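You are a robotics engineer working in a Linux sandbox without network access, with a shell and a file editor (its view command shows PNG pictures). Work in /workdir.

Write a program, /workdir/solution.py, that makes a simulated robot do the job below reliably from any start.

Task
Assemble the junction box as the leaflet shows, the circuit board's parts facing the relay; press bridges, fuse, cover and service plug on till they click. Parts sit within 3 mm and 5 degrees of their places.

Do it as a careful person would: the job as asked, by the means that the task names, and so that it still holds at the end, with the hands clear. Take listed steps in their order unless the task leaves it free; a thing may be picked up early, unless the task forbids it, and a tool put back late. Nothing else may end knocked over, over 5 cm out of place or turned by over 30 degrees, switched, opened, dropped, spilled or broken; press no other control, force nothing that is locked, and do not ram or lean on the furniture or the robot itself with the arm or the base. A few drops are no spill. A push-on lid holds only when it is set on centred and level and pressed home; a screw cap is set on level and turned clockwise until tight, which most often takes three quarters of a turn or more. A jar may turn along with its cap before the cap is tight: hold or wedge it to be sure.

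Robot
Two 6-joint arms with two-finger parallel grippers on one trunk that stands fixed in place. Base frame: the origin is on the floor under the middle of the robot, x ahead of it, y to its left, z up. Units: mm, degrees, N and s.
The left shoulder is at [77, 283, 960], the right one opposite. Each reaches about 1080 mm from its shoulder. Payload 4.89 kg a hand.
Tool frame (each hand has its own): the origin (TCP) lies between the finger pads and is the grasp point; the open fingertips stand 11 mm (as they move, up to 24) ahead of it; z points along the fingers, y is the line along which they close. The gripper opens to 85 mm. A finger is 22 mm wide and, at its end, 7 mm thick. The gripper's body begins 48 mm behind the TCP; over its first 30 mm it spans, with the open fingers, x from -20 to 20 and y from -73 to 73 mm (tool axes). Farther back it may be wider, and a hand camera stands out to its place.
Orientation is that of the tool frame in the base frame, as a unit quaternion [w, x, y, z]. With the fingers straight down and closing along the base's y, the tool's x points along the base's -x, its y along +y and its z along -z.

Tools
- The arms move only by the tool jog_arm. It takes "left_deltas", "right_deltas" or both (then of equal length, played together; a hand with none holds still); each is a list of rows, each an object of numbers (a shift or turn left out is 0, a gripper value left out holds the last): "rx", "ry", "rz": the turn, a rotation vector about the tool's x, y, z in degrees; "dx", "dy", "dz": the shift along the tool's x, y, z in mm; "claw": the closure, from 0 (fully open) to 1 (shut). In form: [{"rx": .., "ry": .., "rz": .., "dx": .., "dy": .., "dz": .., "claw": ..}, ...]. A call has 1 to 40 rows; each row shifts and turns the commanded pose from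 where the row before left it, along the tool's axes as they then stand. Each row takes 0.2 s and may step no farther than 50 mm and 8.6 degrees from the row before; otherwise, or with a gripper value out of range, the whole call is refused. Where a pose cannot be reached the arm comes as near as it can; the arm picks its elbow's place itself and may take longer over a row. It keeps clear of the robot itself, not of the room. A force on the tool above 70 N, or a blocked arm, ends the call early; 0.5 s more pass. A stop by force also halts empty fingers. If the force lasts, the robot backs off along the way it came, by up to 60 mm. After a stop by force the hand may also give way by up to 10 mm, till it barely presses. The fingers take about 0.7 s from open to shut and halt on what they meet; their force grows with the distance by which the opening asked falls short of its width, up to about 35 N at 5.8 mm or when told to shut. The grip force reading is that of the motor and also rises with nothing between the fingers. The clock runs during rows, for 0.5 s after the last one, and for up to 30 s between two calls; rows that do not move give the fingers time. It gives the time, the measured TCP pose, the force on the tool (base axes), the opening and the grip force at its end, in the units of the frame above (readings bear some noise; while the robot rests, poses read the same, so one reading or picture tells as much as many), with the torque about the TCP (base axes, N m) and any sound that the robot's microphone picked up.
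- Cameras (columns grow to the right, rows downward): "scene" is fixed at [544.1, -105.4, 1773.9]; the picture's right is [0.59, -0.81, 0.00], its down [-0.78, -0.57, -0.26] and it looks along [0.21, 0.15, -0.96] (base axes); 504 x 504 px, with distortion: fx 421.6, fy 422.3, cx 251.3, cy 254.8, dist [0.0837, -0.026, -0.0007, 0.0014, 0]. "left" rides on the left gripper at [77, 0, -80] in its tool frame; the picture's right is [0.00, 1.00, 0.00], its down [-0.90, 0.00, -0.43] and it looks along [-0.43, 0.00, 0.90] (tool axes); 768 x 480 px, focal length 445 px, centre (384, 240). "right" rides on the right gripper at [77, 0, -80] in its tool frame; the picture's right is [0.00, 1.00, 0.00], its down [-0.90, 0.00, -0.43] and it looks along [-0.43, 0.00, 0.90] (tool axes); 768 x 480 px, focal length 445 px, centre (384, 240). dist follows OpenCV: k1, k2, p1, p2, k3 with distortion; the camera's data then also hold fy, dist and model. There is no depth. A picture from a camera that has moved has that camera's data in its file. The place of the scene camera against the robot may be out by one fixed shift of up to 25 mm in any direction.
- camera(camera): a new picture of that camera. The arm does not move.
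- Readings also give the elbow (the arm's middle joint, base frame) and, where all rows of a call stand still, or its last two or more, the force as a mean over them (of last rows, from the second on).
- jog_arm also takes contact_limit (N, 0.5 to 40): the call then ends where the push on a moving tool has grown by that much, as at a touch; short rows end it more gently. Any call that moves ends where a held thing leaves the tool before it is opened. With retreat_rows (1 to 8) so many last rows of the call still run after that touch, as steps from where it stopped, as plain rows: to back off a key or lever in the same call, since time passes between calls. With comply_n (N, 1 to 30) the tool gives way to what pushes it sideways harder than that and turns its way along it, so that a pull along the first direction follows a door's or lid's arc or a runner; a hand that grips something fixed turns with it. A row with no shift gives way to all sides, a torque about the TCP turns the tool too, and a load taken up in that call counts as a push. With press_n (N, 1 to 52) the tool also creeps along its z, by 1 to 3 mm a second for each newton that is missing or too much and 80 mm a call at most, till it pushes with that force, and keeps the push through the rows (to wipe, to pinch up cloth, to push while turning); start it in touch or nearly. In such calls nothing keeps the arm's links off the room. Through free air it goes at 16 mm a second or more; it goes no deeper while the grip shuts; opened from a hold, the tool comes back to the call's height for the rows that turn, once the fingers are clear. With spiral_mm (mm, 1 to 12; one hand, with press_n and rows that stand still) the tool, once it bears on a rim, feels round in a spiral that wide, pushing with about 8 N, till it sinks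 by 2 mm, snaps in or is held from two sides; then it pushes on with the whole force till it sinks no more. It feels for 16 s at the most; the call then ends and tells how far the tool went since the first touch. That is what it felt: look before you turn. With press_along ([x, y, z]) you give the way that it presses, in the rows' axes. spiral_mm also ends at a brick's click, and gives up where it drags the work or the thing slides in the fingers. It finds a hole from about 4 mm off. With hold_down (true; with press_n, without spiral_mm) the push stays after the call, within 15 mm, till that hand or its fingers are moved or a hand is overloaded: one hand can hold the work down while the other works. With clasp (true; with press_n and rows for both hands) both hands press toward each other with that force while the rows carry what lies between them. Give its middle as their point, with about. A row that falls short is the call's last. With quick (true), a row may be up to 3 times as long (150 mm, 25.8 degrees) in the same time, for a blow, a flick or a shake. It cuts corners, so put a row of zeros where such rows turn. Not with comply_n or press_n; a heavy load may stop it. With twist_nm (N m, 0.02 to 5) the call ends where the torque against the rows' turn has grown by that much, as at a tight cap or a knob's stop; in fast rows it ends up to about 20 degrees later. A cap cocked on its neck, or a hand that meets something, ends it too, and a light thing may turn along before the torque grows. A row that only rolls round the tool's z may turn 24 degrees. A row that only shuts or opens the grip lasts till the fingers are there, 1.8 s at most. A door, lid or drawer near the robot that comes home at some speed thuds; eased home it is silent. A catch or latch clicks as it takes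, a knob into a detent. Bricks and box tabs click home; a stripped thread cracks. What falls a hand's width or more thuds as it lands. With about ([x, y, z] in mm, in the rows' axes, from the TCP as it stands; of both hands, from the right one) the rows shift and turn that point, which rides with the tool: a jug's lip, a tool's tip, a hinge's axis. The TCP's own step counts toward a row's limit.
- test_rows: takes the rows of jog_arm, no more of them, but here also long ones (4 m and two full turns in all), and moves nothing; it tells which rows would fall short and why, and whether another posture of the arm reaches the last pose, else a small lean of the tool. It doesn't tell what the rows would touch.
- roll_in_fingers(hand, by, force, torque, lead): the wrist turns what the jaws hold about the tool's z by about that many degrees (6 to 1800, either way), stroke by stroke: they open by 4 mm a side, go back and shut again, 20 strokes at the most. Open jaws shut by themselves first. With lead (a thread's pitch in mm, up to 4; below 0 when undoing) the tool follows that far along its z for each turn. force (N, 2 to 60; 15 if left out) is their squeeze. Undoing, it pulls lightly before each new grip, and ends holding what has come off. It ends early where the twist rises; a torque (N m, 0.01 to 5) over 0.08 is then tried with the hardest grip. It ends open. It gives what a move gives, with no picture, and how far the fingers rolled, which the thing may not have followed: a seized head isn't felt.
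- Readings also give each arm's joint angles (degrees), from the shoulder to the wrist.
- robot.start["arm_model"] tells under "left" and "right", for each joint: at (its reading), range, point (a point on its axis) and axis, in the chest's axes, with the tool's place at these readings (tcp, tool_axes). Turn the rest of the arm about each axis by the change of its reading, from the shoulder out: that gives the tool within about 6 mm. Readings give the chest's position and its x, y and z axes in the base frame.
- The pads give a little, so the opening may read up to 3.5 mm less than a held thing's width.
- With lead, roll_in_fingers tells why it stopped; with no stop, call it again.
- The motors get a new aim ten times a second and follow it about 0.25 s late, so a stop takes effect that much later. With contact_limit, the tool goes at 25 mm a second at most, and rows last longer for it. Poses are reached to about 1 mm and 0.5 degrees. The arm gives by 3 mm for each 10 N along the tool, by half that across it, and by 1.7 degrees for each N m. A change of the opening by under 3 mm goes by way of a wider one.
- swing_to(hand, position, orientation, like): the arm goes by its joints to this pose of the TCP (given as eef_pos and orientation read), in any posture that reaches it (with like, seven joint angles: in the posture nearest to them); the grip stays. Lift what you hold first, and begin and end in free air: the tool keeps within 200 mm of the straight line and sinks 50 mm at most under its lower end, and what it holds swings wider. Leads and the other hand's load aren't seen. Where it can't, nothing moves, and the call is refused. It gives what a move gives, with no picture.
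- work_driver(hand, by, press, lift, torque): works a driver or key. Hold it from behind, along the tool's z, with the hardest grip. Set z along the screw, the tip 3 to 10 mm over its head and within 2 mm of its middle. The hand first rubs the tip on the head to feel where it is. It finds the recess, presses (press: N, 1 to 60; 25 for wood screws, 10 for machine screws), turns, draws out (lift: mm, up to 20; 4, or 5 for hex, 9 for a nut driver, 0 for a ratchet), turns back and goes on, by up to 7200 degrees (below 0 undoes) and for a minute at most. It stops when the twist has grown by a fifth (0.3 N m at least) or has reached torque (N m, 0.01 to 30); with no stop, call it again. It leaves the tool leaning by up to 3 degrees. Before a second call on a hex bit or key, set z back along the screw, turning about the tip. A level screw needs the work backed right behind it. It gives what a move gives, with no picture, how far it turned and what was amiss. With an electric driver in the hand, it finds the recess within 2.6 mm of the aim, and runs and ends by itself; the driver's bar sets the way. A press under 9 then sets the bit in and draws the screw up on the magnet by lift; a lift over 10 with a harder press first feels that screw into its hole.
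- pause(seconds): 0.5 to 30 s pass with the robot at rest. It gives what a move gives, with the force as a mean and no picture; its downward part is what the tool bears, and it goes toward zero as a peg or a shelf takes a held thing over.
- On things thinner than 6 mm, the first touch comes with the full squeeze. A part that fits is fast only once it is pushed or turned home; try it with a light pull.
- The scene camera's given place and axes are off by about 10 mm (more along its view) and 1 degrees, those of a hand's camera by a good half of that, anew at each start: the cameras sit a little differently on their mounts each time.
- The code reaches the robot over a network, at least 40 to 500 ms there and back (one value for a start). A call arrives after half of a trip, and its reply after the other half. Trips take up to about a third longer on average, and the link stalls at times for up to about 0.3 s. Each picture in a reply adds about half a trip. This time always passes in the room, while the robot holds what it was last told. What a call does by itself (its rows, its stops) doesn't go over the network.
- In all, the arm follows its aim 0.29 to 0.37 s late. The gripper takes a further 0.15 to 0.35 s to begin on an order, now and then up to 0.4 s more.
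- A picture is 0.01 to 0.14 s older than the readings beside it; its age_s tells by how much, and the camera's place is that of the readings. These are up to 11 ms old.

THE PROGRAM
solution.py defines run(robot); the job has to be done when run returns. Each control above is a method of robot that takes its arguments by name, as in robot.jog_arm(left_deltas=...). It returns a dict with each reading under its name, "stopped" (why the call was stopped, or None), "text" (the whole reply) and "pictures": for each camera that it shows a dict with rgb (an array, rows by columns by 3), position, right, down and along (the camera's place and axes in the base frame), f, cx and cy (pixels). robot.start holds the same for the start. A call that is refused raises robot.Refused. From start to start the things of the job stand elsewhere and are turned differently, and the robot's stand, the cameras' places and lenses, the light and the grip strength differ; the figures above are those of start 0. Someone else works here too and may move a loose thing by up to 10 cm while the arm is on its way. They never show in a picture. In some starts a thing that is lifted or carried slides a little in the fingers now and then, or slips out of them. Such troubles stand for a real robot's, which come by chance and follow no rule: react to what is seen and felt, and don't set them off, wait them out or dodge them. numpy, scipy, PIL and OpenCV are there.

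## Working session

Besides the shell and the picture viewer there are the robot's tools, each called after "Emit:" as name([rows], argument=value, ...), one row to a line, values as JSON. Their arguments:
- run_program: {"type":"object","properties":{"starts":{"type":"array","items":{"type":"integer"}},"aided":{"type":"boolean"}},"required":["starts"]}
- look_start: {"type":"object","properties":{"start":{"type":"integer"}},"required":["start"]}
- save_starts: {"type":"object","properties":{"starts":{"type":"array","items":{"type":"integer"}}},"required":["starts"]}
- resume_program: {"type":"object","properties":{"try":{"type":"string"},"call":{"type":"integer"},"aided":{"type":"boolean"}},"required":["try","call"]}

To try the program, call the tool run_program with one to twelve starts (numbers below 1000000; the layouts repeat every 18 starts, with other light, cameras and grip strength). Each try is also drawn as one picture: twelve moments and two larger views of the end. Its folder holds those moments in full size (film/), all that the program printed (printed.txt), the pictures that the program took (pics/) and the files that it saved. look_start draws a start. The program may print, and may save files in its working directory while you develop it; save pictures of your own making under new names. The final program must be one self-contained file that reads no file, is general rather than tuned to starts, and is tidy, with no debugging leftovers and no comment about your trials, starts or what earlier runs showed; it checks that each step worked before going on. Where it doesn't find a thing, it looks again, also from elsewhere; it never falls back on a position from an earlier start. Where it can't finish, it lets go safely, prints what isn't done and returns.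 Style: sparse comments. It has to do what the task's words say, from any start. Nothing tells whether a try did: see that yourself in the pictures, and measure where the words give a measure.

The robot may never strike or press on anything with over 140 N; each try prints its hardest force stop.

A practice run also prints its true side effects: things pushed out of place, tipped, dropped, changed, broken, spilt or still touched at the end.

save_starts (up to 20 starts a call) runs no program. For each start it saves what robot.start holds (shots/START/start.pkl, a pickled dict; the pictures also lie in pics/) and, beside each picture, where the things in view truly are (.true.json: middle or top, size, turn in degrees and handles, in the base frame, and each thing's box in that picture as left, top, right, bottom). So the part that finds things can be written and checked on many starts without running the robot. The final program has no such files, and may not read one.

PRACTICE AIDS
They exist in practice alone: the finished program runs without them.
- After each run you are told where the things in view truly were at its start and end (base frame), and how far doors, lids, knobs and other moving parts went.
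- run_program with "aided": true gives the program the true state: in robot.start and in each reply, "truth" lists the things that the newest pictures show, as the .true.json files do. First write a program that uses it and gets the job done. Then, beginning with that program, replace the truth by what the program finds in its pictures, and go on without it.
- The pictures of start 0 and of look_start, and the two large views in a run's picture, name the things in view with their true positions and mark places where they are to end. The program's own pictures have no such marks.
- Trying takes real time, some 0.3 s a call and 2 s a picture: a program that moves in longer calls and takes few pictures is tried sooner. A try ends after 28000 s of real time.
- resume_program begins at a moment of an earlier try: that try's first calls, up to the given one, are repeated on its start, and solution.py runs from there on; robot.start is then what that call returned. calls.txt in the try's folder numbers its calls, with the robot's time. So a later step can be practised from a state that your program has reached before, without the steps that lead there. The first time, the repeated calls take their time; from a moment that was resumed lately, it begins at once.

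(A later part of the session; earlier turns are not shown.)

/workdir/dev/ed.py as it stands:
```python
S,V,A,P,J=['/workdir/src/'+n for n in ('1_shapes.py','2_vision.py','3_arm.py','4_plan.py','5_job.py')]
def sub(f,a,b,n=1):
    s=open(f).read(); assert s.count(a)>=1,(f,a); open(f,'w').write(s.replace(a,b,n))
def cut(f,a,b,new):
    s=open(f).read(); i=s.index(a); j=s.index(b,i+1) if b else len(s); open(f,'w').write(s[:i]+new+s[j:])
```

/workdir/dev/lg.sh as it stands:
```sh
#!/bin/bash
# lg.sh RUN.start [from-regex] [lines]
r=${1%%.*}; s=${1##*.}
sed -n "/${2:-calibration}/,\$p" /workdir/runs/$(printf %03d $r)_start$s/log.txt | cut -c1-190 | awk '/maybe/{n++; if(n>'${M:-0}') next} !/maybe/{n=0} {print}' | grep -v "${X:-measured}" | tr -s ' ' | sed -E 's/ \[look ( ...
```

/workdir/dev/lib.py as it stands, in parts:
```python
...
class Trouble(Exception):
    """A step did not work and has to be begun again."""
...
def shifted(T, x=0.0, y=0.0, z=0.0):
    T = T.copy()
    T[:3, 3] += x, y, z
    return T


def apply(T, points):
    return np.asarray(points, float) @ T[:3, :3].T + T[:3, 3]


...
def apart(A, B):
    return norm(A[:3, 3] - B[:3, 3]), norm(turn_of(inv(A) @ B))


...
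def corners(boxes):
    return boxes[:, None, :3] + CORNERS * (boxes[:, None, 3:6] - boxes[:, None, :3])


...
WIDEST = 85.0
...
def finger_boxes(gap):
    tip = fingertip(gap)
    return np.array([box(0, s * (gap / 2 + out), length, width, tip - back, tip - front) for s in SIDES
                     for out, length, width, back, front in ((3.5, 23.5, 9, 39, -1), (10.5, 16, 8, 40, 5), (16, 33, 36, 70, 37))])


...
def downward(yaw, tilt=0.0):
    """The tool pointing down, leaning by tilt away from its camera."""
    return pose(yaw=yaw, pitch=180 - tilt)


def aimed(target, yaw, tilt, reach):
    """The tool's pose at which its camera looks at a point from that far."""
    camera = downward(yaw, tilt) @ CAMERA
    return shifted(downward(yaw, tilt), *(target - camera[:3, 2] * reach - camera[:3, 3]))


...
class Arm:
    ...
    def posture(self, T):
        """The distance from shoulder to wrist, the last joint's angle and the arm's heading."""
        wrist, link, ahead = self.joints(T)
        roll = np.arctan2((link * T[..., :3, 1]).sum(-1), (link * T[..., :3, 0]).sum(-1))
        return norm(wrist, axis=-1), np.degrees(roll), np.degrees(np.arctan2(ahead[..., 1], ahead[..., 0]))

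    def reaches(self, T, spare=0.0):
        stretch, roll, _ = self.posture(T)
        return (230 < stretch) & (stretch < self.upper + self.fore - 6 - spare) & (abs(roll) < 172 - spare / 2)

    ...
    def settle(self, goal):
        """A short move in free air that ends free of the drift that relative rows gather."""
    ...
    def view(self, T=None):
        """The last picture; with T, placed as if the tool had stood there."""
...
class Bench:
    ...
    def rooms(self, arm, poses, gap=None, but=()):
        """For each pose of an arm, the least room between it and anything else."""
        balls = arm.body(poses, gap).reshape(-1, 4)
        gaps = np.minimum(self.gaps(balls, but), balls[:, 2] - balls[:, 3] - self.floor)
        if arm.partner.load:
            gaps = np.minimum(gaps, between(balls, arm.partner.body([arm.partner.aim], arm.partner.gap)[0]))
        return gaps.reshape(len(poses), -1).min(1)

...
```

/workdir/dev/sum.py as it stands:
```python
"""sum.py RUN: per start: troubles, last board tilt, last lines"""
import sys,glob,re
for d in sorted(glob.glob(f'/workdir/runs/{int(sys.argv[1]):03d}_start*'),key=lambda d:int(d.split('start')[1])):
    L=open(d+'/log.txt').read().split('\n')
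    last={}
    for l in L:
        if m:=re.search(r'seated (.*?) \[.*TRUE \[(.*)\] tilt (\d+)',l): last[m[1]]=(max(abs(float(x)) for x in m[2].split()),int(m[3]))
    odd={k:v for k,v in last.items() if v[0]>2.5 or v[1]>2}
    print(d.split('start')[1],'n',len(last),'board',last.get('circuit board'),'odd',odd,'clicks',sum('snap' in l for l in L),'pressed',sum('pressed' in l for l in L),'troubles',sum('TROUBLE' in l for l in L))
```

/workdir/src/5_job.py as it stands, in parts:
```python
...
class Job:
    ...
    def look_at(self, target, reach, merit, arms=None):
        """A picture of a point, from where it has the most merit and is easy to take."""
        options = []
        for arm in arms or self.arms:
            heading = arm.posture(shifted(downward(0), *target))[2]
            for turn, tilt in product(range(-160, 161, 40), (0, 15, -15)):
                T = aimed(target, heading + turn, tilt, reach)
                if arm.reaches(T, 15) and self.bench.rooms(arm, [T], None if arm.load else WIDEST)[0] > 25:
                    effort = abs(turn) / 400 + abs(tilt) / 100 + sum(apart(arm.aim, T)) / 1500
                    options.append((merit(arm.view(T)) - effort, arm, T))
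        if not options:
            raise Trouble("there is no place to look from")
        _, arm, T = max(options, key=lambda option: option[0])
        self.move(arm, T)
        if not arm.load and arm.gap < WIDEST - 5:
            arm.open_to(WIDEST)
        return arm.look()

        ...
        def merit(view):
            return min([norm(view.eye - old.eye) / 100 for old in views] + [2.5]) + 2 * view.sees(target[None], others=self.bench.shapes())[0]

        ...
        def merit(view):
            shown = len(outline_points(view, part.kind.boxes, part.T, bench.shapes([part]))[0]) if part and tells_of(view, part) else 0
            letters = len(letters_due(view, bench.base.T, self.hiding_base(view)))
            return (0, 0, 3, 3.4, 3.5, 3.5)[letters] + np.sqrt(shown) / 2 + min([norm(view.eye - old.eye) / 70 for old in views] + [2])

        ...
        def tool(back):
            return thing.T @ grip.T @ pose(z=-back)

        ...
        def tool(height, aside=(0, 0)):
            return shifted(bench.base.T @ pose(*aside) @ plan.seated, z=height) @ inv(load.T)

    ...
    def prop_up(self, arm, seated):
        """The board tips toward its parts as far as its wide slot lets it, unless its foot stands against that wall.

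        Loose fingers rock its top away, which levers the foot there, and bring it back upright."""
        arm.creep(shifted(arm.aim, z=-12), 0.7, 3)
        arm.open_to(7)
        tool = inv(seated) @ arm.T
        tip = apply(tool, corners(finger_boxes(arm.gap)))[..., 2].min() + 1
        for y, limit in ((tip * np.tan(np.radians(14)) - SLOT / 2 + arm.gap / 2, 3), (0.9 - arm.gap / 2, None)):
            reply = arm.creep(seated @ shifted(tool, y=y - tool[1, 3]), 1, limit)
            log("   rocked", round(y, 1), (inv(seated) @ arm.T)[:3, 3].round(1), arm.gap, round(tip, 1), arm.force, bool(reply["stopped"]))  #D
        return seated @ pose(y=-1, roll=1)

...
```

Emit:
run_program(starts=[100,101,102,103,104,105,106,107,108,109,110,111], aided=true)

```text
start 100: the program ran to its end; ended at 741 s after 267 calls; force stops 0; side effects: none; picture: runs/030_start100/film.png
truly, at the start (base frame, mm): junction box base middle [599.0, 34.0, 775.0], turned 8.0 degrees; black contactor middle [834.0, 45.0, 766.0], turned -168.0 degrees; black contactor middle [741.0, -177.0, 766.0], turned 40.0 degrees; blue relay middle [638.0, -272.0, 757.0], turned -14.0 degrees; gold resistor middle [569.0, -297.0, 754.0], turned -68.0 degrees; green circuit board middle [832.0, 239.0, 771.0], turned -72.0 degrees; white fuse middle [670.0, -423.0, 755.0], turned -69.0 degrees; copper bridge middle [593.0, -149.0, 749.0], turned 166.0 degrees; copper bridge middle [530.0, -228.0, 749.0], turned -15.0 degrees; clear cover middle [680.0, 321.0, 783.0], turned -78.0 degrees; orange service plug middle [525.0, 232.0, 765.0], turned -80.0 degrees; board holder middle [836.0, 240.0, 748.0], turned -72.0 degrees
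truly, at the end (base frame, mm): junction box base middle [599.0, 33.0, 775.0], turned 8.0 degrees; black contactor middle [669.0, 77.0, 774.0], turned -172.0 degrees; black contactor middle [520.0, 57.0, 774.0], turned 8.0 degrees; blue relay middle [613.0, -10.0, 765.0], turned 8.0 degrees; gold resistor middle [680.0, -1.0, 762.0], turned 8.0 degrees; green circuit board middle [600.0, 24.0, 775.0], turned 8.0 degrees; white fuse middle [536.0, -20.0, 775.0], turned 8.0 degrees; copper bridge middle [639.0, 74.0, 800.0], turned -172.0 degrees; copper bridge middle [549.0, 61.0, 800.0], turned 8.0 degrees; clear cover middle [599.0, 33.0, 792.0], turned 8.0 degrees; orange service plug middle [594.0, 68.0, 815.0], turned -172.0 degrees
The junction box is assembled.

start 101: the program ran to its end; ended at 840 s after 308 calls; force stops 0; side effects: none; picture: runs/030_start101/film.png
truly, at the start (base frame, mm): junction box base middle [779.0, -53.0, 775.0], turned -112.0 degrees; black contactor middle [612.0, -389.0, 766.0], turned 8.0 degrees; black contactor middle [587.0, -521.0, 766.0], turned -43.0 degrees; blue relay middle [584.0, 77.0, 757.0], turned -164.0 degrees; gold resistor middle [560.0, -2.0, 754.0], turned 145.0 degrees; green circuit board middle [865.0, 181.0, 771.0], turned -96.0 degrees; white fuse middle [774.0, -287.0, 755.0], turned -98.0 degrees; copper bridge middle [837.0, -297.0, 749.0], turned -26.0 degrees; copper bridge middle [615.0, -65.0, 749.0], turned -18.0 degrees; clear cover middle [724.0, 258.0, 783.0], turned -84.0 degrees; orange service plug middle [570.0, 176.0, 765.0], turned 15.0 degrees; board holder middle [870.0, 180.0, 748.0], turned -96.0 degrees
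truly, at the end (base frame, mm): junction box base middle [779.0, -52.0, 775.0], turned -113.0 degrees; black contactor middle [840.0, 5.0, 774.0], turned 67.0 degrees; black contactor middle [782.0, -134.0, 774.0], turned 67.0 degrees; blue relay middle [735.0, -42.0, 765.0], turned -113.0 degrees; gold resistor middle [709.0, -103.0, 762.0], turned -112.0 degrees; green circuit board middle [770.0, -48.0, 775.0], turned -113.0 degrees; white fuse middle [765.0, 30.0, 775.0], turned -112.0 degrees; copper bridge middle [829.0, -23.0, 800.0], turned 67.0 degrees; copper bridge middle [794.0, -107.0, 800.0], turned 67.0 degrees; clear cover middle [779.0, -52.0, 792.0], turned -112.0 degrees; orange service plug middle [811.0, -65.0, 815.0], turned 67.0 degrees
Mishap: the bridge is not where it was
Mishap: the fuse slipped out
The junction box is assembled.

start 102: the program ran to its end; ended at 796 s after 268 calls; force stops 0; side effects: none; picture: runs/030_start102/film.png
truly, at the start (base frame, mm): junction box base middle [753.0, -15.0, 775.0], turned -77.0 degrees; black contactor middle [807.0, -447.0, 766.0], turned 134.0 degrees; black contactor middle [890.0, -316.0, 766.0], turned 105.0 degrees; blue relay middle [702.0, -190.0, 757.0], turned 146.0 degrees; gold resistor middle [890.0, -370.0, 754.0], turned 6.0 degrees; green circuit board middle [919.0, 261.0, 771.0], turned -105.0 degrees; white fuse middle [916.0, 11.0, 755.0], turned 103.0 degrees; copper bridge middle [785.0, -220.0, 749.0], turned -180.0 degrees; copper bridge middle [710.0, -247.0, 749.0], turned 151.0 degrees; clear cover middle [738.0, 252.0, 783.0], turned 163.0 degrees; orange service plug middle [606.0, -33.0, 765.0], turned 109.0 degrees
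truly, at the end (base frame, mm): junction box base middle [753.0, -16.0, 775.0], turned -77.0 degrees; black contactor middle [771.0, 65.0, 774.0], turned 103.0 degrees; black contactor middle [805.0, -82.0, 774.0], turned 103.0 degrees; blue relay middle [713.0, -34.0, 765.0], turned 103.0 degrees; gold resistor middle [727.0, -99.0, 762.0], turned 103.0 degrees; green circuit board middle [745.0, -19.0, 775.0], turned -77.0 degrees; white fuse middle [695.0, 42.0, 775.0], turned 103.0 degrees; copper bridge middle [777.0, 36.0, 800.0], turned -77.0 degrees; copper bridge middle [798.0, -52.0, 800.0], turned 103.0 degrees; clear cover middle [753.0, -16.0, 792.0], turned -77.0 degrees; orange service plug middle [787.0, -8.0, 815.0], turned 103.0 degrees
The junction box is assembled.

start 103: the program ran to its end; ended at 987 s after 368 calls; force stops 0; side effects: none; picture: runs/030_start103/film.png
truly, at the start (base frame, mm): junction box base middle [751.0, 129.0, 775.0], turned -84.0 degrees; black contactor middle [1058.0, -75.0, 766.0], turned 35.0 degrees; black contactor middle [832.0, -157.0, 766.0], turned 81.0 degrees; blue relay middle [778.0, -188.0, 757.0], turned -173.0 degrees; gold resistor middle [678.0, -29.0, 754.0], turned 176.0 degrees; green circuit board middle [898.0, 333.0, 771.0], turned -75.0 degrees; white fuse middle [928.0, -229.0, 755.0], turned 144.0 degrees; copper bridge middle [624.0, 84.0, 749.0], turned -92.0 degrees; copper bridge middle [618.0, -114.0, 749.0], turned 50.0 degrees; clear cover middle [713.0, 417.0, 783.0], turned 10.0 degrees; orange service plug middle [899.0, 166.0, 765.0], turned 77.0 degrees
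truly, at the end (base frame, mm): junction box base middle [751.0, 129.0, 775.0], turned -84.0 degrees; black contactor middle [794.0, 57.0, 774.0], turned 96.0 degrees; black contactor middle [779.0, 207.0, 774.0], turned 96.0 degrees; blue relay middle [709.0, 116.0, 765.0], turned -84.0 degrees; gold resistor middle [715.0, 50.0, 762.0], turned 96.0 degrees; green circuit board middle [742.0, 128.0, 775.0], turned -84.0 degrees; white fuse middle [700.0, 194.0, 775.0], turned 96.0 degrees; copper bridge middle [781.0, 178.0, 800.0], turned -84.0 degrees; copper bridge middle [790.0, 87.0, 800.0], turned 96.0 degrees; clear cover middle [751.0, 129.0, 792.0], turned -84.0 degrees; orange service plug middle [786.0, 132.0, 815.0], turned 96.0 degrees
Mishap: the contactor is not where it was
Mishap: there is no place to look from
Mishap: the fuse is not where it was
The junction box is assembled.

start 104: the program ran to its end; ended at 868 s after 318 calls; force stops 0; side effects: none; picture: runs/030_start104/film.png
truly, at the start (base frame, mm): junction box base middle [824.0, 112.0, 775.0], turned -98.0 degrees; black contactor middle [973.0, -32.0, 766.0], turned 170.0 degrees; black contactor middle [966.0, -115.0, 766.0], turned 98.0 degrees; blue relay middle [914.0, -186.0, 757.0], turned 63.0 degrees; gold resistor middle [747.0, -189.0, 754.0], turned -61.0 degrees; green circuit board middle [978.0, 378.0, 771.0], turned -75.0 degrees; white fuse middle [632.0, 80.0, 755.0], turned -99.0 degrees; copper bridge middle [783.0, -318.0, 749.0], turned -40.0 degrees; copper bridge middle [864.0, -93.0, 749.0], turned -104.0 degrees; clear cover middle [834.0, 415.0, 783.0], turned -88.0 degrees; orange service plug middle [673.0, 417.0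, 765.0], turned -106.0 degrees
truly, at the end (base frame, mm): junction box base middle [824.0, 112.0, 775.0], turned -98.0 degrees; black contactor middle [870.0, 181.0, 774.0], turned -98.0 degrees; black contactor middle [849.0, 33.0, 774.0], turned 83.0 degrees; blue relay middle [780.0, 109.0, 765.0], turned 82.0 degrees; gold resistor middle [771.0, 43.0, 762.0], turned -97.0 degrees; green circuit board middle [815.0, 114.0, 775.0], turned -98.0 degrees; white fuse middle [791.0, 187.0, 775.0], turned -98.0 degrees; copper bridge middle [853.0, 62.0, 800.0], turned 82.0 degrees; copper bridge middle [865.0, 152.0, 800.0], turned -98.0 degrees; clear cover middle [824.0, 112.0, 792.0], turned -97.0 degrees; orange service plug middle [859.0, 107.0, 815.0], turned -97.0 degrees
The junction box is assembled.

start 105: the program ran to its end; ended at 876 s after 338 calls; force stops 0; side effects: none; picture: runs/030_start105/film.png
truly, at the start (base frame, mm): junction box base middle [751.0, 37.0, 775.0], turned -22.0 degrees; black contactor middle [876.0, -202.0, 766.0], turned 74.0 degrees; black contactor middle [767.0, -327.0, 766.0], turned -66.0 degrees; blue relay middle [639.0, -253.0, 757.0], turned 160.0 degrees; gold resistor middle [627.0, -386.0, 754.0], turned 146.0 degrees; green circuit board middle [910.0, 317.0, 771.0], turned -95.0 degrees; white fuse middle [583.0, -164.0, 755.0], turned -106.0 degrees; copper bridge middle [797.0, -170.0, 749.0], turned 144.0 degrees; copper bridge middle [696.0, -259.0, 749.0], turned 47.0 degrees; clear cover middle [711.0, 330.0, 783.0], turned 90.0 degrees; orange service plug middle [558.0, -33.0, 765.0], turned -29.0 degrees
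truly, at the end (base frame, mm): junction box base middle [752.0, 37.0, 775.0], turned -22.0 degrees; black contactor middle [834.0, 41.0, 774.0], turned -22.0 degrees; black contactor middle [695.0, 97.0, 774.0], turned -22.0 degrees; blue relay middle [743.0, -8.0, 765.0], turned 158.0 degrees; gold resistor middle [805.0, -32.0, 762.0], turned 158.0 degrees; green circuit board middle [748.0, 28.0, 775.0], turned -22.0 degrees; white fuse middle [670.0, 22.0, 775.0], turned 158.0 degrees; copper bridge middle [723.0, 86.0, 800.0], turned 158.0 degrees; copper bridge middle [807.0, 52.0, 800.0], turned -22.0 degrees; clear cover middle [752.0, 37.0, 792.0], turned -22.0 degrees; orange service plug middle [765.0, 69.0, 815.0], turned -22.0 degrees
Mishap: the fuse is not where it was
The junction box is assembled.

start 106: the program ran to its end; ended at 804 s after 316 calls; force stops 0; side effects: none; picture: runs/030_start106/film.png
truly, at the start (base frame, mm): junction box base middle [771.0, -1.0, 775.0], turned -91.0 degrees; black contactor middle [855.0, -211.0, 766.0], turned 24.0 degrees; black contactor middle [768.0, -303.0, 766.0], turned 177.0 degrees; blue relay middle [765.0, -166.0, 757.0], turned 129.0 degrees; gold resistor middle [628.0, -63.0, 754.0], turned 95.0 degrees; green circuit board middle [912.0, 137.0, 771.0], turned -124.0 degrees; white fuse middle [913.0, 15.0, 755.0], turned 97.0 degrees; copper bridge middle [930.0, -289.0, 749.0], turned 81.0 degrees; copper bridge middle [690.0, -208.0, 749.0], turned -148.0 degrees; clear cover middle [765.0, 407.0, 783.0], turned 74.0 degrees; orange service plug middle [833.0, 212.0, 765.0], turned 86.0 degrees; board holder middle [916.0, 134.0, 748.0], turned -124.0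 degrees
truly, at the end (base frame, mm): junction box base middle [772.0, -5.0, 775.0], turned -91.0 degrees; black contactor middle [806.0, -80.0, 774.0], turned 89.0 degrees; black contactor middle [808.0, 70.0, 774.0], turned -91.0 degrees; blue relay middle [728.0, -12.0, 765.0], turned 89.0 degrees; gold resistor middle [727.0, -80.0, 762.0], turned 89.0 degrees; green circuit board middle [763.0, -5.0, 775.0], turned -91.0 degrees; white fuse middle [729.0, 66.0, 775.0], turned 89.0 degrees; copper bridge middle [806.0, -51.0, 800.0], turned 89.0 degrees; copper bridge middle [807.0, 40.0, 800.0], turned -91.0 degrees; clear cover middle [772.0, -5.0, 792.0], turned -91.0 degrees; orange service plug middle [807.0, -5.0, 815.0], turned 89.0 degrees
Mishap: the bridge is not where it was
The junction box is assembled.

start 107: the program ran to its end; ended at 715 s after 274 calls; force stops 0; side effects: none; picture: runs/030_start107/film.png
truly, at the start (base frame, mm): junction box base middle [663.0, 59.0, 775.0], turned 2.0 degrees; black contactor middle [768.0, -87.0, 766.0], turned 18.0 degrees; black contactor middle [753.0, -360.0, 766.0], turned -3.0 degrees; blue relay middle [646.0, -87.0, 757.0], turned 113.0 degrees; gold resistor middle [597.0, -256.0, 754.0], turned 9.0 degrees; green circuit board middle [889.0, 240.0, 771.0], turned -88.0 degrees; white fuse middle [709.0, -196.0, 755.0], turned -123.0 degrees; copper bridge middle [844.0, -292.0, 749.0], turned -126.0 degrees; copper bridge middle [631.0, -146.0, 749.0], turned -38.0 degrees; clear cover middle [628.0, 336.0, 783.0], turned -87.0 degrees; orange service plug middle [501.0, 12.0, 765.0], turned 89.0 degrees; board holder middle [894.0, 240.0, 748.0], turned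 -88.0 degrees
truly, at the end (base frame, mm): junction box base middle [665.0, 58.0, 775.0], turned 2.0 degrees; black contactor middle [589.0, 90.0, 774.0], turned 3.0 degrees; black contactor middle [738.0, 96.0, 774.0], turned 3.0 degrees; blue relay middle [675.0, 14.0, 765.0], turned -178.0 degrees; gold resistor middle [742.0, 17.0, 762.0], turned 3.0 degrees; green circuit board middle [665.0, 48.0, 775.0], turned 2.0 degrees; white fuse middle [597.0, 12.0, 775.0], turned -178.0 degrees; copper bridge middle [709.0, 95.0, 800.0], turned -177.0 degrees; copper bridge middle [618.0, 91.0, 800.0], turned 3.0 degrees; clear cover middle [665.0, 58.0, 792.0], turned 2.0 degrees; orange service plug middle [663.0, 93.0, 815.0], turned -178.0 degrees
The junction box is assembled.

start 108: the program ran to its end; ended at 807 s after 313 calls; force stops 0; side effects: none; picture: runs/030_start108/film.png
truly, at the start (base frame, mm): junction box base middle [845.0, 146.0, 775.0], turned -99.0 degrees; black contactor middle [951.0, -40.0, 766.0], turned -104.0 degrees; black contactor middle [694.0, -211.0, 766.0], turned -86.0 degrees; blue relay middle [868.0, -107.0, 757.0], turned 176.0 degrees; gold resistor middle [1015.0, -11.0, 754.0], turned 151.0 degrees; green circuit board middle [965.0, 422.0, 771.0], turned -87.0 degrees; white fuse middle [688.0, 28.0, 755.0], turned 47.0 degrees; copper bridge middle [844.0, -272.0, 749.0], turned -86.0 degrees; copper bridge middle [718.0, -90.0, 749.0], turned -149.0 degrees; clear cover middle [834.0, 461.0, 783.0], turned -81.0 degrees; orange service plug middle [693.0, 353.0, 765.0], turned -20.0 degrees
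truly, at the end (base frame, mm): junction box base middle [844.0, 145.0, 775.0], turned -99.0 degrees; black contactor middle [868.0, 65.0, 774.0], turned -99.0 degrees; black contactor middle [891.0, 214.0, 774.0], turned -99.0 degrees; blue relay middle [800.0, 143.0, 765.0], turned -99.0 degrees; gold resistor middle [790.0, 77.0, 762.0], turned -99.0 degrees; green circuit board middle [835.0, 146.0, 775.0], turned -99.0 degrees; white fuse middle [812.0, 221.0, 775.0], turned 81.0 degrees; copper bridge middle [872.0, 95.0, 800.0], turned -99.0 degrees; copper bridge middle [886.0, 185.0, 800.0], turned -99.0 degrees; clear cover middle [844.0, 145.0, 792.0], turned -99.0 degrees; orange service plug middle [879.0, 140.0, 815.0], turned -99.0 degrees
The junction box is assembled.

start 109: the program ran to its end; ended at 842 s after 288 calls; force stops 0; side effects: none; picture: runs/030_start109/film.png
truly, at the start (base frame, mm): junction box base middle [786.0, 34.0, 775.0], turned 10.0 degrees; black contactor middle [725.0, -294.0, 766.0], turned 169.0 degrees; black contactor middle [726.0, -219.0, 766.0], turned 75.0 degrees; blue relay middle [592.0, -1.0, 757.0], turned 122.0 degrees; gold resistor middle [783.0, -205.0, 754.0], turned -102.0 degrees; green circuit board middle [907.0, 208.0, 771.0], turned -89.0 degrees; white fuse middle [796.0, -117.0, 755.0], turned -13.0 degrees; copper bridge middle [646.0, -271.0, 749.0], turned 67.0 degrees; copper bridge middle [921.0, -183.0, 749.0], turned -91.0 degrees; clear cover middle [746.0, 312.0, 783.0], turned -88.0 degrees; orange service plug middle [600.0, 166.0, 765.0], turned -161.0 degrees; board holder middle [912.0, 209.0, 748.0], turned -89.0 degrees
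truly, at the end (base frame, mm): junction box base middle [786.0, 34.0, 775.0], turned 10.0 degrees; black contactor middle [854.0, 82.0, 774.0], turned -171.0 degrees; black contactor middle [707.0, 57.0, 774.0], turned 10.0 degrees; blue relay middle [802.0, -7.0, 765.0], turned -170.0 degrees; gold resistor middle [867.0, 4.0, 762.0], turned -170.0 degrees; green circuit board middle [788.0, 25.0, 775.0], turned 10.0 degrees; white fuse middle [724.0, -21.0, 775.0], turned 10.0 degrees; copper bridge middle [735.0, 61.0, 800.0], turned 10.0 degrees; copper bridge middle [825.0, 76.0, 800.0], turned -170.0 degrees; clear cover middle [786.0, 34.0, 792.0], turned 10.0 degrees; orange service plug middle [780.0, 69.0, 815.0], turned -170.0 degrees
Mishap: the contactor is not where it was
The junction box is assembled.

start 110: the program ran to its end; ended at 809 s after 297 calls; force stops 0; side effects: none; picture: runs/030_start110/film.png
truly, at the start (base frame, mm): junction box base middle [659.0, 78.0, 775.0], turned -92.0 degrees; black contactor middle [629.0, -270.0, 766.0], turned 111.0 degrees; black contactor middle [632.0, -152.0, 766.0], turned 87.0 degrees; blue relay middle [462.0, 64.0, 757.0], turned 46.0 degrees; gold resistor middle [541.0, -298.0, 754.0], turned 16.0 degrees; green circuit board middle [786.0, 358.0, 771.0], turned -124.0 degrees; white fuse middle [482.0, -38.0, 755.0], turned 23.0 degrees; copper bridge middle [703.0, -189.0, 749.0], turned 59.0 degrees; copper bridge middle [482.0, -170.0, 749.0], turned 28.0 degrees; clear cover middle [568.0, 375.0, 783.0], turned -177.0 degrees; orange service plug middle [482.0, 137.0, 765.0], turned -67.0 degrees; board holder middle [790.0, 355.0, 748.0], turned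 -124.0 degrees
truly, at the end (base frame, mm): junction box base middle [659.0, 80.0, 775.0], turned -92.0 degrees; black contactor middle [691.0, 4.0, 774.0], turned 88.0 degrees; black contactor middle [697.0, 153.0, 774.0], turned 88.0 degrees; blue relay middle [615.0, 74.0, 765.0], turned 88.0 degrees; gold resistor middle [612.0, 7.0, 762.0], turned 88.0 degrees; green circuit board middle [650.0, 80.0, 775.0], turned -92.0 degrees; white fuse middle [618.0, 151.0, 775.0], turned 88.0 degrees; copper bridge middle [693.0, 33.0, 800.0], turned 88.0 degrees; copper bridge middle [696.0, 124.0, 800.0], turned 88.0 degrees; clear cover middle [659.0, 80.0, 792.0], turned -92.0 degrees; orange service plug middle [694.0, 78.0, 815.0], turned -92.0 degrees
Mishap: the bridge has slid too far in the fingers
The junction box is assembled.

start 111: the program ran to its end; ended at 772 s after 298 calls; force stops 0; side effects: none; picture: runs/030_start111/film.png
truly, at the start (base frame, mm): junction box base middle [635.0, 86.0, 775.0], turned 5.0 degrees; black contactor middle [668.0, -259.0, 766.0], turned 147.0 degrees; black contactor middle [705.0, -107.0, 766.0], turned -81.0 degrees; blue relay middle [830.0, -14.0, 757.0], turned 100.0 degrees; gold resistor middle [557.0, -162.0, 754.0], turned 128.0 degrees; green circuit board middle [839.0, 310.0, 771.0], turned -105.0 degrees; white fuse middle [743.0, -38.0, 755.0], turned 169.0 degrees; copper bridge middle [543.0, -235.0, 749.0], turned -33.0 degrees; copper bridge middle [604.0, -50.0, 749.0], turned 94.0 degrees; clear cover middle [685.0, 417.0, 783.0], turned -99.0 degrees; orange service plug middle [595.0, 224.0, 765.0], turned -69.0 degrees; board holder middle [843.0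, 309.0, 748.0], turned -105.0 degrees; leaflet middle [1005.0, 108.0, 873.0], turned -95.0 degrees; safety goggles middle [1010.0, 630.0, 777.0], turned -78.0 degrees
truly, at the end (base frame, mm): junction box base middle [637.0, 86.0, 775.0], turned 5.0 degrees; black contactor middle [559.0, 114.0, 774.0], turned -174.0 degrees; black contactor middle [708.0, 128.0, 774.0], turned 5.0 degrees; blue relay middle [649.0, 43.0, 765.0], turned -175.0 degrees; gold resistor middle [715.0, 49.0, 762.0], turned -174.0 degrees; green circuit board middle [638.0, 77.0, 775.0], turned 5.0 degrees; white fuse middle [571.0, 36.0, 775.0], turned -174.0 degrees; copper bridge middle [588.0, 117.0, 800.0], turned 6.0 degrees; copper bridge middle [679.0, 125.0, 800.0], turned -174.0 degrees; clear cover middle [637.0, 86.0, 792.0], turned 6.0 degrees; orange service plug middle [633.0, 121.0, 815.0], turned 6.0 degrees
Mishap: the left arm was stopped on its way
The junction box is assembled.
```

```bash
cd /workdir; python3 dev/sum.py 30
```

```text
100 n 10 board (1.2, 1) odd {} clicks 5 pressed 0 troubles 0
101 n 10 board (1.5, 1) odd {} clicks 5 pressed 0 troubles 2
102 n 10 board (1.2, 1) odd {} clicks 5 pressed 0 troubles 0
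103 n 10 board (1.0, 1) odd {} clicks 5 pressed 0 troubles 3
104 n 10 board (1.2, 1) odd {} clicks 5 pressed 0 troubles 0
105 n 10 board (1.0, 1) odd {} clicks 5 pressed 0 troubles 1
106 n 10 board (1.0, 1) odd {} clicks 5 pressed 0 troubles 1
107 n 10 board (0.5, 4) odd {'circuit board': (0.5, 4)} clicks 5 pressed 0 troubles 0
108 n 10 board (1.4, 1) odd {} clicks 5 pressed 0 troubles 0
109 n 10 board (1.6, 1) odd {} clicks 5 pressed 0 troubles 1
110 n 10 board (1.1, 1) odd {} clicks 5 pressed 0 troubles 1
111 n 10 board (1.1, 1) odd {} clicks 5 pressed 0 troubles 1
```

```bash
cd /workdir; cp -r src tmp/src_run30; dev/lg.sh 30.107 '^circuit' 14; echo ....; dev/lg.sh 30.103 'TROUBLE the contactor' 10;  echo ....; grep -E "base \[" runs/030_start106/log.txt | tr -s ' ' | awk '{print}' | cut -c1-50 | paste - - - | head -9; echo ....; grep -B8 -A10 "slid too far" runs/030_start110/log.txt | grep -v -E "measured|maybe" | tr -s ' ' | cut -c1-150; echo ....;  grep -B6 -A12 "stopped on its" runs/030_start111/log.txt | grep -v -E "measured|maybe" | tr -s ' ' | cut -c1-190
```

```text
circuit board left grip 8 direct [893. 239.9 744.1 -87.6 0. 0.8]
#64 #65  gap 1.4 force [ 0. -0.3 0.3] off [-0.5 -0.6 -0.1 -0.1 -0.1 0.1]
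#66  lifted None 1.4 [-0.3 0.6 -1.5]
#67  hold 0.0 0.91 [0.91] TRUE [0.1 0.8 1.1] tilt 3
#68  hold 0.0 0.92 [0.92] TRUE [-0.6 -0. 1.9] tilt 0
 hover base [ 0.1 -0.1 0. 0. 0. 0. ] 1
 down [ 0.2 -0. -1.5 -0.3 -0.2 0.1] [0. 0.8 2.6] 1.4 None
 rocked 10.4 [-1.3 8.9 62. ] 6.3 36.3 [ 0.9 -0.9 -0.2] False
 rocked -2.2 [-1. -4.4 62.2] 6.3 36.3 [-0.2 1. -0.4] False
#69  base [0.3 0.1 0. 0. 0. 0. ] 3
 seated circuit board [-0.3 1.1 0.1 -0.1 -0. 4.6] 0.79 TRUE [-0.5 0.3 -0.5] tilt 4
 way round [0.29 0. 0. 0. ]
#70  base [-0. -0. 0. -0. 0. 0.] 3
 seated circuit board [-0.4 1.1 0.1 -0.1 -0. 4.5] 0.74 TRUE [-0.5 0.4 -0.5] tilt 4
....
TROUBLE the contactor is not where it was
#30  base [-0.3 -0.3 0. 0.2 0. 0. ] 4
TROUBLE there is no place to look from
#31  base [-0. 0.1 0. -0. 0. 0. ] 4
#32 #33 #34 #35  made out None TRUE [([968.0, -74.0, 766.0], 37.0, 0), ([779.0, 207.0, 774.0], 96.0, 0)]
#36 #37 #38 #39 #40 #41 #42 #43 #44 #45 #46 #47  made out (array([968.15, -73.94, 766.99]), array([968.6, -73.9, 740.5, 36.8, -0.9, -0.5]), 0.96) TRUE [([968.0, -74.0, 766.0], 37.0, 0), ([779.0, 207.0, 774.0], 96.0, 0)]
contactor K2 right grip 16 direct [968.1 -73.9 740.7 36.7 0. 0. ]
#48 #49  gap 35.7 force [0.3 0. 0.2] off [ 0.1 -0.5 -0.3 0.2 0.1 0.1]
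#50  lifted None 35.7 [-0.1 0.1 -1.5]
#51  hold 0.0 0.97 [0.97] TRUE [-0.7 -0.6 -0.2] tilt 0
....
 thing base [771. -1.4 740.6 -91.1 0. 0. ] 0.94	 hover base [0.3 0.2 0. 0. 0. 0. ] 1	 base [ 0. 0.3 0. -0.2 0. 0. ] 4
 hover base [ 0.4 -0.1 0. 0.1 0. 0. ] 1	 base [ 0.3 0.5 0. -0.2 0. 0. ] 4	 base [ 0.1 -0.7 0. -0. 0. 0. ] 3
 hover base [-0.5 0.5 0. 0. 0. 0. ] 3	 base [ 0.2 0.1 0. -0. 0. 0. ] 3	 hover base [0.1 0.1 0. 0.1 0. 0. ] 3
 base [-0.1 -0.3 0. -0.1 0. 0. ] 3	 hover base [ 0.2 -0.1 0. 0. 0. 0. ] 1	 base [0.8 0.4 0. 0.2 0. 0. ] 3
 hover base [ 0.1 -0. 0. 0. 0. 0. ] 1	 base [0.6 0. 0. 0.1 0. 0. ] 3	 hover base [ 0.2 -0. 0. 0. 0. 0. ] 1
 base [0.2 0.3 0. 0. 0. 0. ] 3	 hover base [0.1 0. 0. 0. 0. 0. ] 1	 base [ 0.6 -0.2 0. 0.3 0. 0. ] 3
 base [ 0.3 0.3 0. -0.2 0. 0. ] 3	 hover base [-0.2 0.2 0. -0. 0. 0. ] 1	 base [ 0.2 -0.2 0. 0.1 0. 0. ] 3
 hover base [ 0.1 -0.4 0. -0.1 0. 0. ] 1	 base [-0. 0.2 0. 0.1 0. 0. ] 3	 base [0. 0. 0. 0. 0. 0.] 3
 hover base [-0. -0.1 0. -0. 0. 0. ] 1	 base [-0.3 0.2 0. -0.2 0. 0. ] 3	 hover base [0. 0.1 0. 0. 0. 0. ] 2
....
 gap 15.8 force [ 0.1 -0.5 -0.3] off [-0.1 0.1 -0.8 0.1 0.1 0.1]
 [look 39 at 326.2]
 lifted None 15.8 [ 0.5 0.1 -0.5]
 [look 40 at 328.7]
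 hold 0.0 0.98 [0.98] TRUE [ 0.1 -1.1 -0.6] tilt 1
 [look 41 at 340.5]
 hold 0.0 0.2 [0.2] TRUE [-0.7 -0.8 -0.7] tilt 0
 hover base [-0. -0.4 0. 0.1 0. 0. ] 3
TROUBLE the bridge has slid too far in the fingers
 set down [ -0.3 -0.1 -30.1 0. -0. 0. ]
 [look 42 at 368.1]
 base [-0. -0.2 0. -0.1 0. 0. ] 3
 [look 43 at 371.4]
 [look 44 at 378.1]
 [look 45 at 382.5]
 [look 46 at 389.1]
....
 gap 12.0 force [ 0.1 -0.1 -0.2] off [ 0.4 0.5 0.2 0.1 -0. 0.2]
 [look 73 at 574.5]
 lifted None 12.0 [ 0.7 0.1 -3.2]
 [look 74 at 576.8]
 hold 0.0 0.83 [0.83] TRUE [-0. -0.5 -0. ] tilt 0
 stopped stopped in row 3 (left hand): the force on the tool changed by as much as was as [-0.3 0. 1.1] 12.8 [-66.8 321.6 42.5 98.7 -0.2 -0. ]
TROUBLE the left arm was stopped on its way
 [look 75 at 580.2]
 hold -0.5 0.09 [0.08] TRUE [-24.3 0.7 -38.8] tilt 0
 set down [ 0.1 1.5 -33.9 -0. 0.2 -0. ]
 [look 76 at 596.1]
 base [-0.6 0.2 0. -0.1 0. 0. ] 3
 [look 77 at 599.8]
 [look 78 at 603.9]
 [look 79 at 611.1]
 [look 80 at 621.3]
```

```bash
cd /workdir && PYTHONPATH=dev python3 - <<'E'
from ed import *
sub(J,'''        tip = apply(tool, corners(finger_boxes(arm.gap)))[..., 2].min() + 1
''','''        tip = apply(tool, corners(finger_boxes(arm.gap)))[..., 2].min() + 1
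        arm.settle(seated @ shifted(tool, y=2 - tool[1, 3]))
''')
cut(J,'''        options = []
        for arm in arms or self.arms:''','''        if not options:
            raise Trouble("there is no place to look from")''','''        options = []
        for tilts, arm in product(((0, 15, -15), (30, -30, 45, -45)), arms or self.arms):
            heading = arm.posture(shifted(downward(0), *target))[2]
            for turn, tilt in product(range(-160, 161, 40), tilts if 0 in tilts or len(options) < 6 else ()):
                T = aimed(target, heading + turn, tilt, reach)
                if arm.reaches(T, 15) and self.bench.rooms(arm, [T], None if arm.load else WIDEST)[0] > 25:
                    effort = abs(turn) / 400 + abs(tilt) / 100 + sum(apart(arm.aim, T)) / 1500
                    options.append((merit(arm.view(T)) - effort, arm, T))
''')
E
cat dev/chaos.py; cat tmp/chaos_cfg.py; cat dev/build.py
```

```text
# practice only: lets go of loads on the way to their seats
_CHAOS = dict(kinds="contactor", times=3, late=0.55, stop="bridge at K1", mishaps=6)
exec(open("/workdir/tmp/chaos_cfg.py").read())
_travel, _insert, _step = Arm.travel, Job.insert, Job.step
_drops = Counter()


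def _chaos_insert(self, plan, seat):
    _STATE["chaos"] = seat if seat.name in _CHAOS["kinds"] and _drops[seat] < _CHAOS["times"] else None
    try:
        _insert(self, plan, seat)
    finally:
        _STATE["chaos"] = None


def _chaos_travel(self, waypoints, speed=42.0):
    seat = _STATE.get("chaos")
    if not (seat and self.load):
        return _travel(self, waypoints, speed)
    _drops[seat] += 1
    rng = np.random.default_rng(int(self.readings["clock"] * 10))
    legs = list(zip([self.aim, *waypoints], waypoints))
    ends = np.cumsum([apart(*leg)[0] + 1 for leg in legs])
    at = rng.uniform(_CHAOS["late"] if not _CHAOS.get("last") else max(0, 1 - _CHAOS["last"] / ends[-1]), 1) * ends[-1]
    k = int(ends.searchsorted(at))
    _travel(self, [*waypoints[:k], self.line(*legs[k], [1 - (ends[k] - at) / (apart(*legs[k])[0] + 1)])[0]], speed)
    if tilt := _CHAOS.get("tilt", 0) * rng.choice([-1, 1]):
        bench = _STATE["job"].bench
        for z, t in product((0, 15, 30, 45, 60), (tilt, -tilt)):
            T = shifted(self.aim, z=z) @ pose(**{_CHAOS.get("axis", "pitch"): t})
            if self.reaches(T) and bench.rooms(self, self.line(shifted(self.aim, z=z), T, [.5, 1])).min() > 6:
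                _travel(self, [shifted(self.aim, z=z), T], speed)
                break
    self.open_to(min(self.gap + 14, 85))
    self.load.dropped = True
    log("CHAOS", seat.name, brief(inv(_STATE["job"].bench.base.T) @ self.T @ self.load.T))
    raise Trouble("dropped on purpose")


def _chaos_step(self, seat):
    if seat.name == _CHAOS["stop"] and not self.missing:
        raise SystemExit
    _step(self, seat)


Arm.travel, Job.insert, Job.step = _chaos_travel, _chaos_insert, _chaos_step
_run = run


def run(robot):
    try:
        _run(robot)
    except SystemExit:
        print("stopped as planned")
_CHAOS.update(kinds="cover,service plug", times=1, late=0.6, tilt=0, stop="")
import sys,glob,re
final='final' in sys.argv
extra=[a for a in sys.argv[1:] if a.endswith('.py')]
s=''.join(open(f).read() for f in sorted(glob.glob('/workdir/src/*.py')))
if final:
    s=''.join(l for l in s.splitlines(True) if not l.rstrip().endswith('#D')).replace(' as refusal:',':')
else:
    s+=open('/workdir/dev/devlib.py').read()
s+=''.join('\n\n'+open(f).read() for f in extra)
compile(s,'solution.py','exec')
open('/workdir/solution.py' if 'lib' not in sys.argv else '/workdir/dev/lib.py','w').write(s); print(len(s.splitlines()),'lines')
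```

```bash
cd /workdir && python3 dev/build.py && wc -l solution.py src/*.py
```

```text
2146 lines
  2146 solution.py
   212 src/1_shapes.py
   686 src/2_vision.py
   227 src/3_arm.py
   343 src/4_plan.py
   593 src/5_job.py
  4207 total
```

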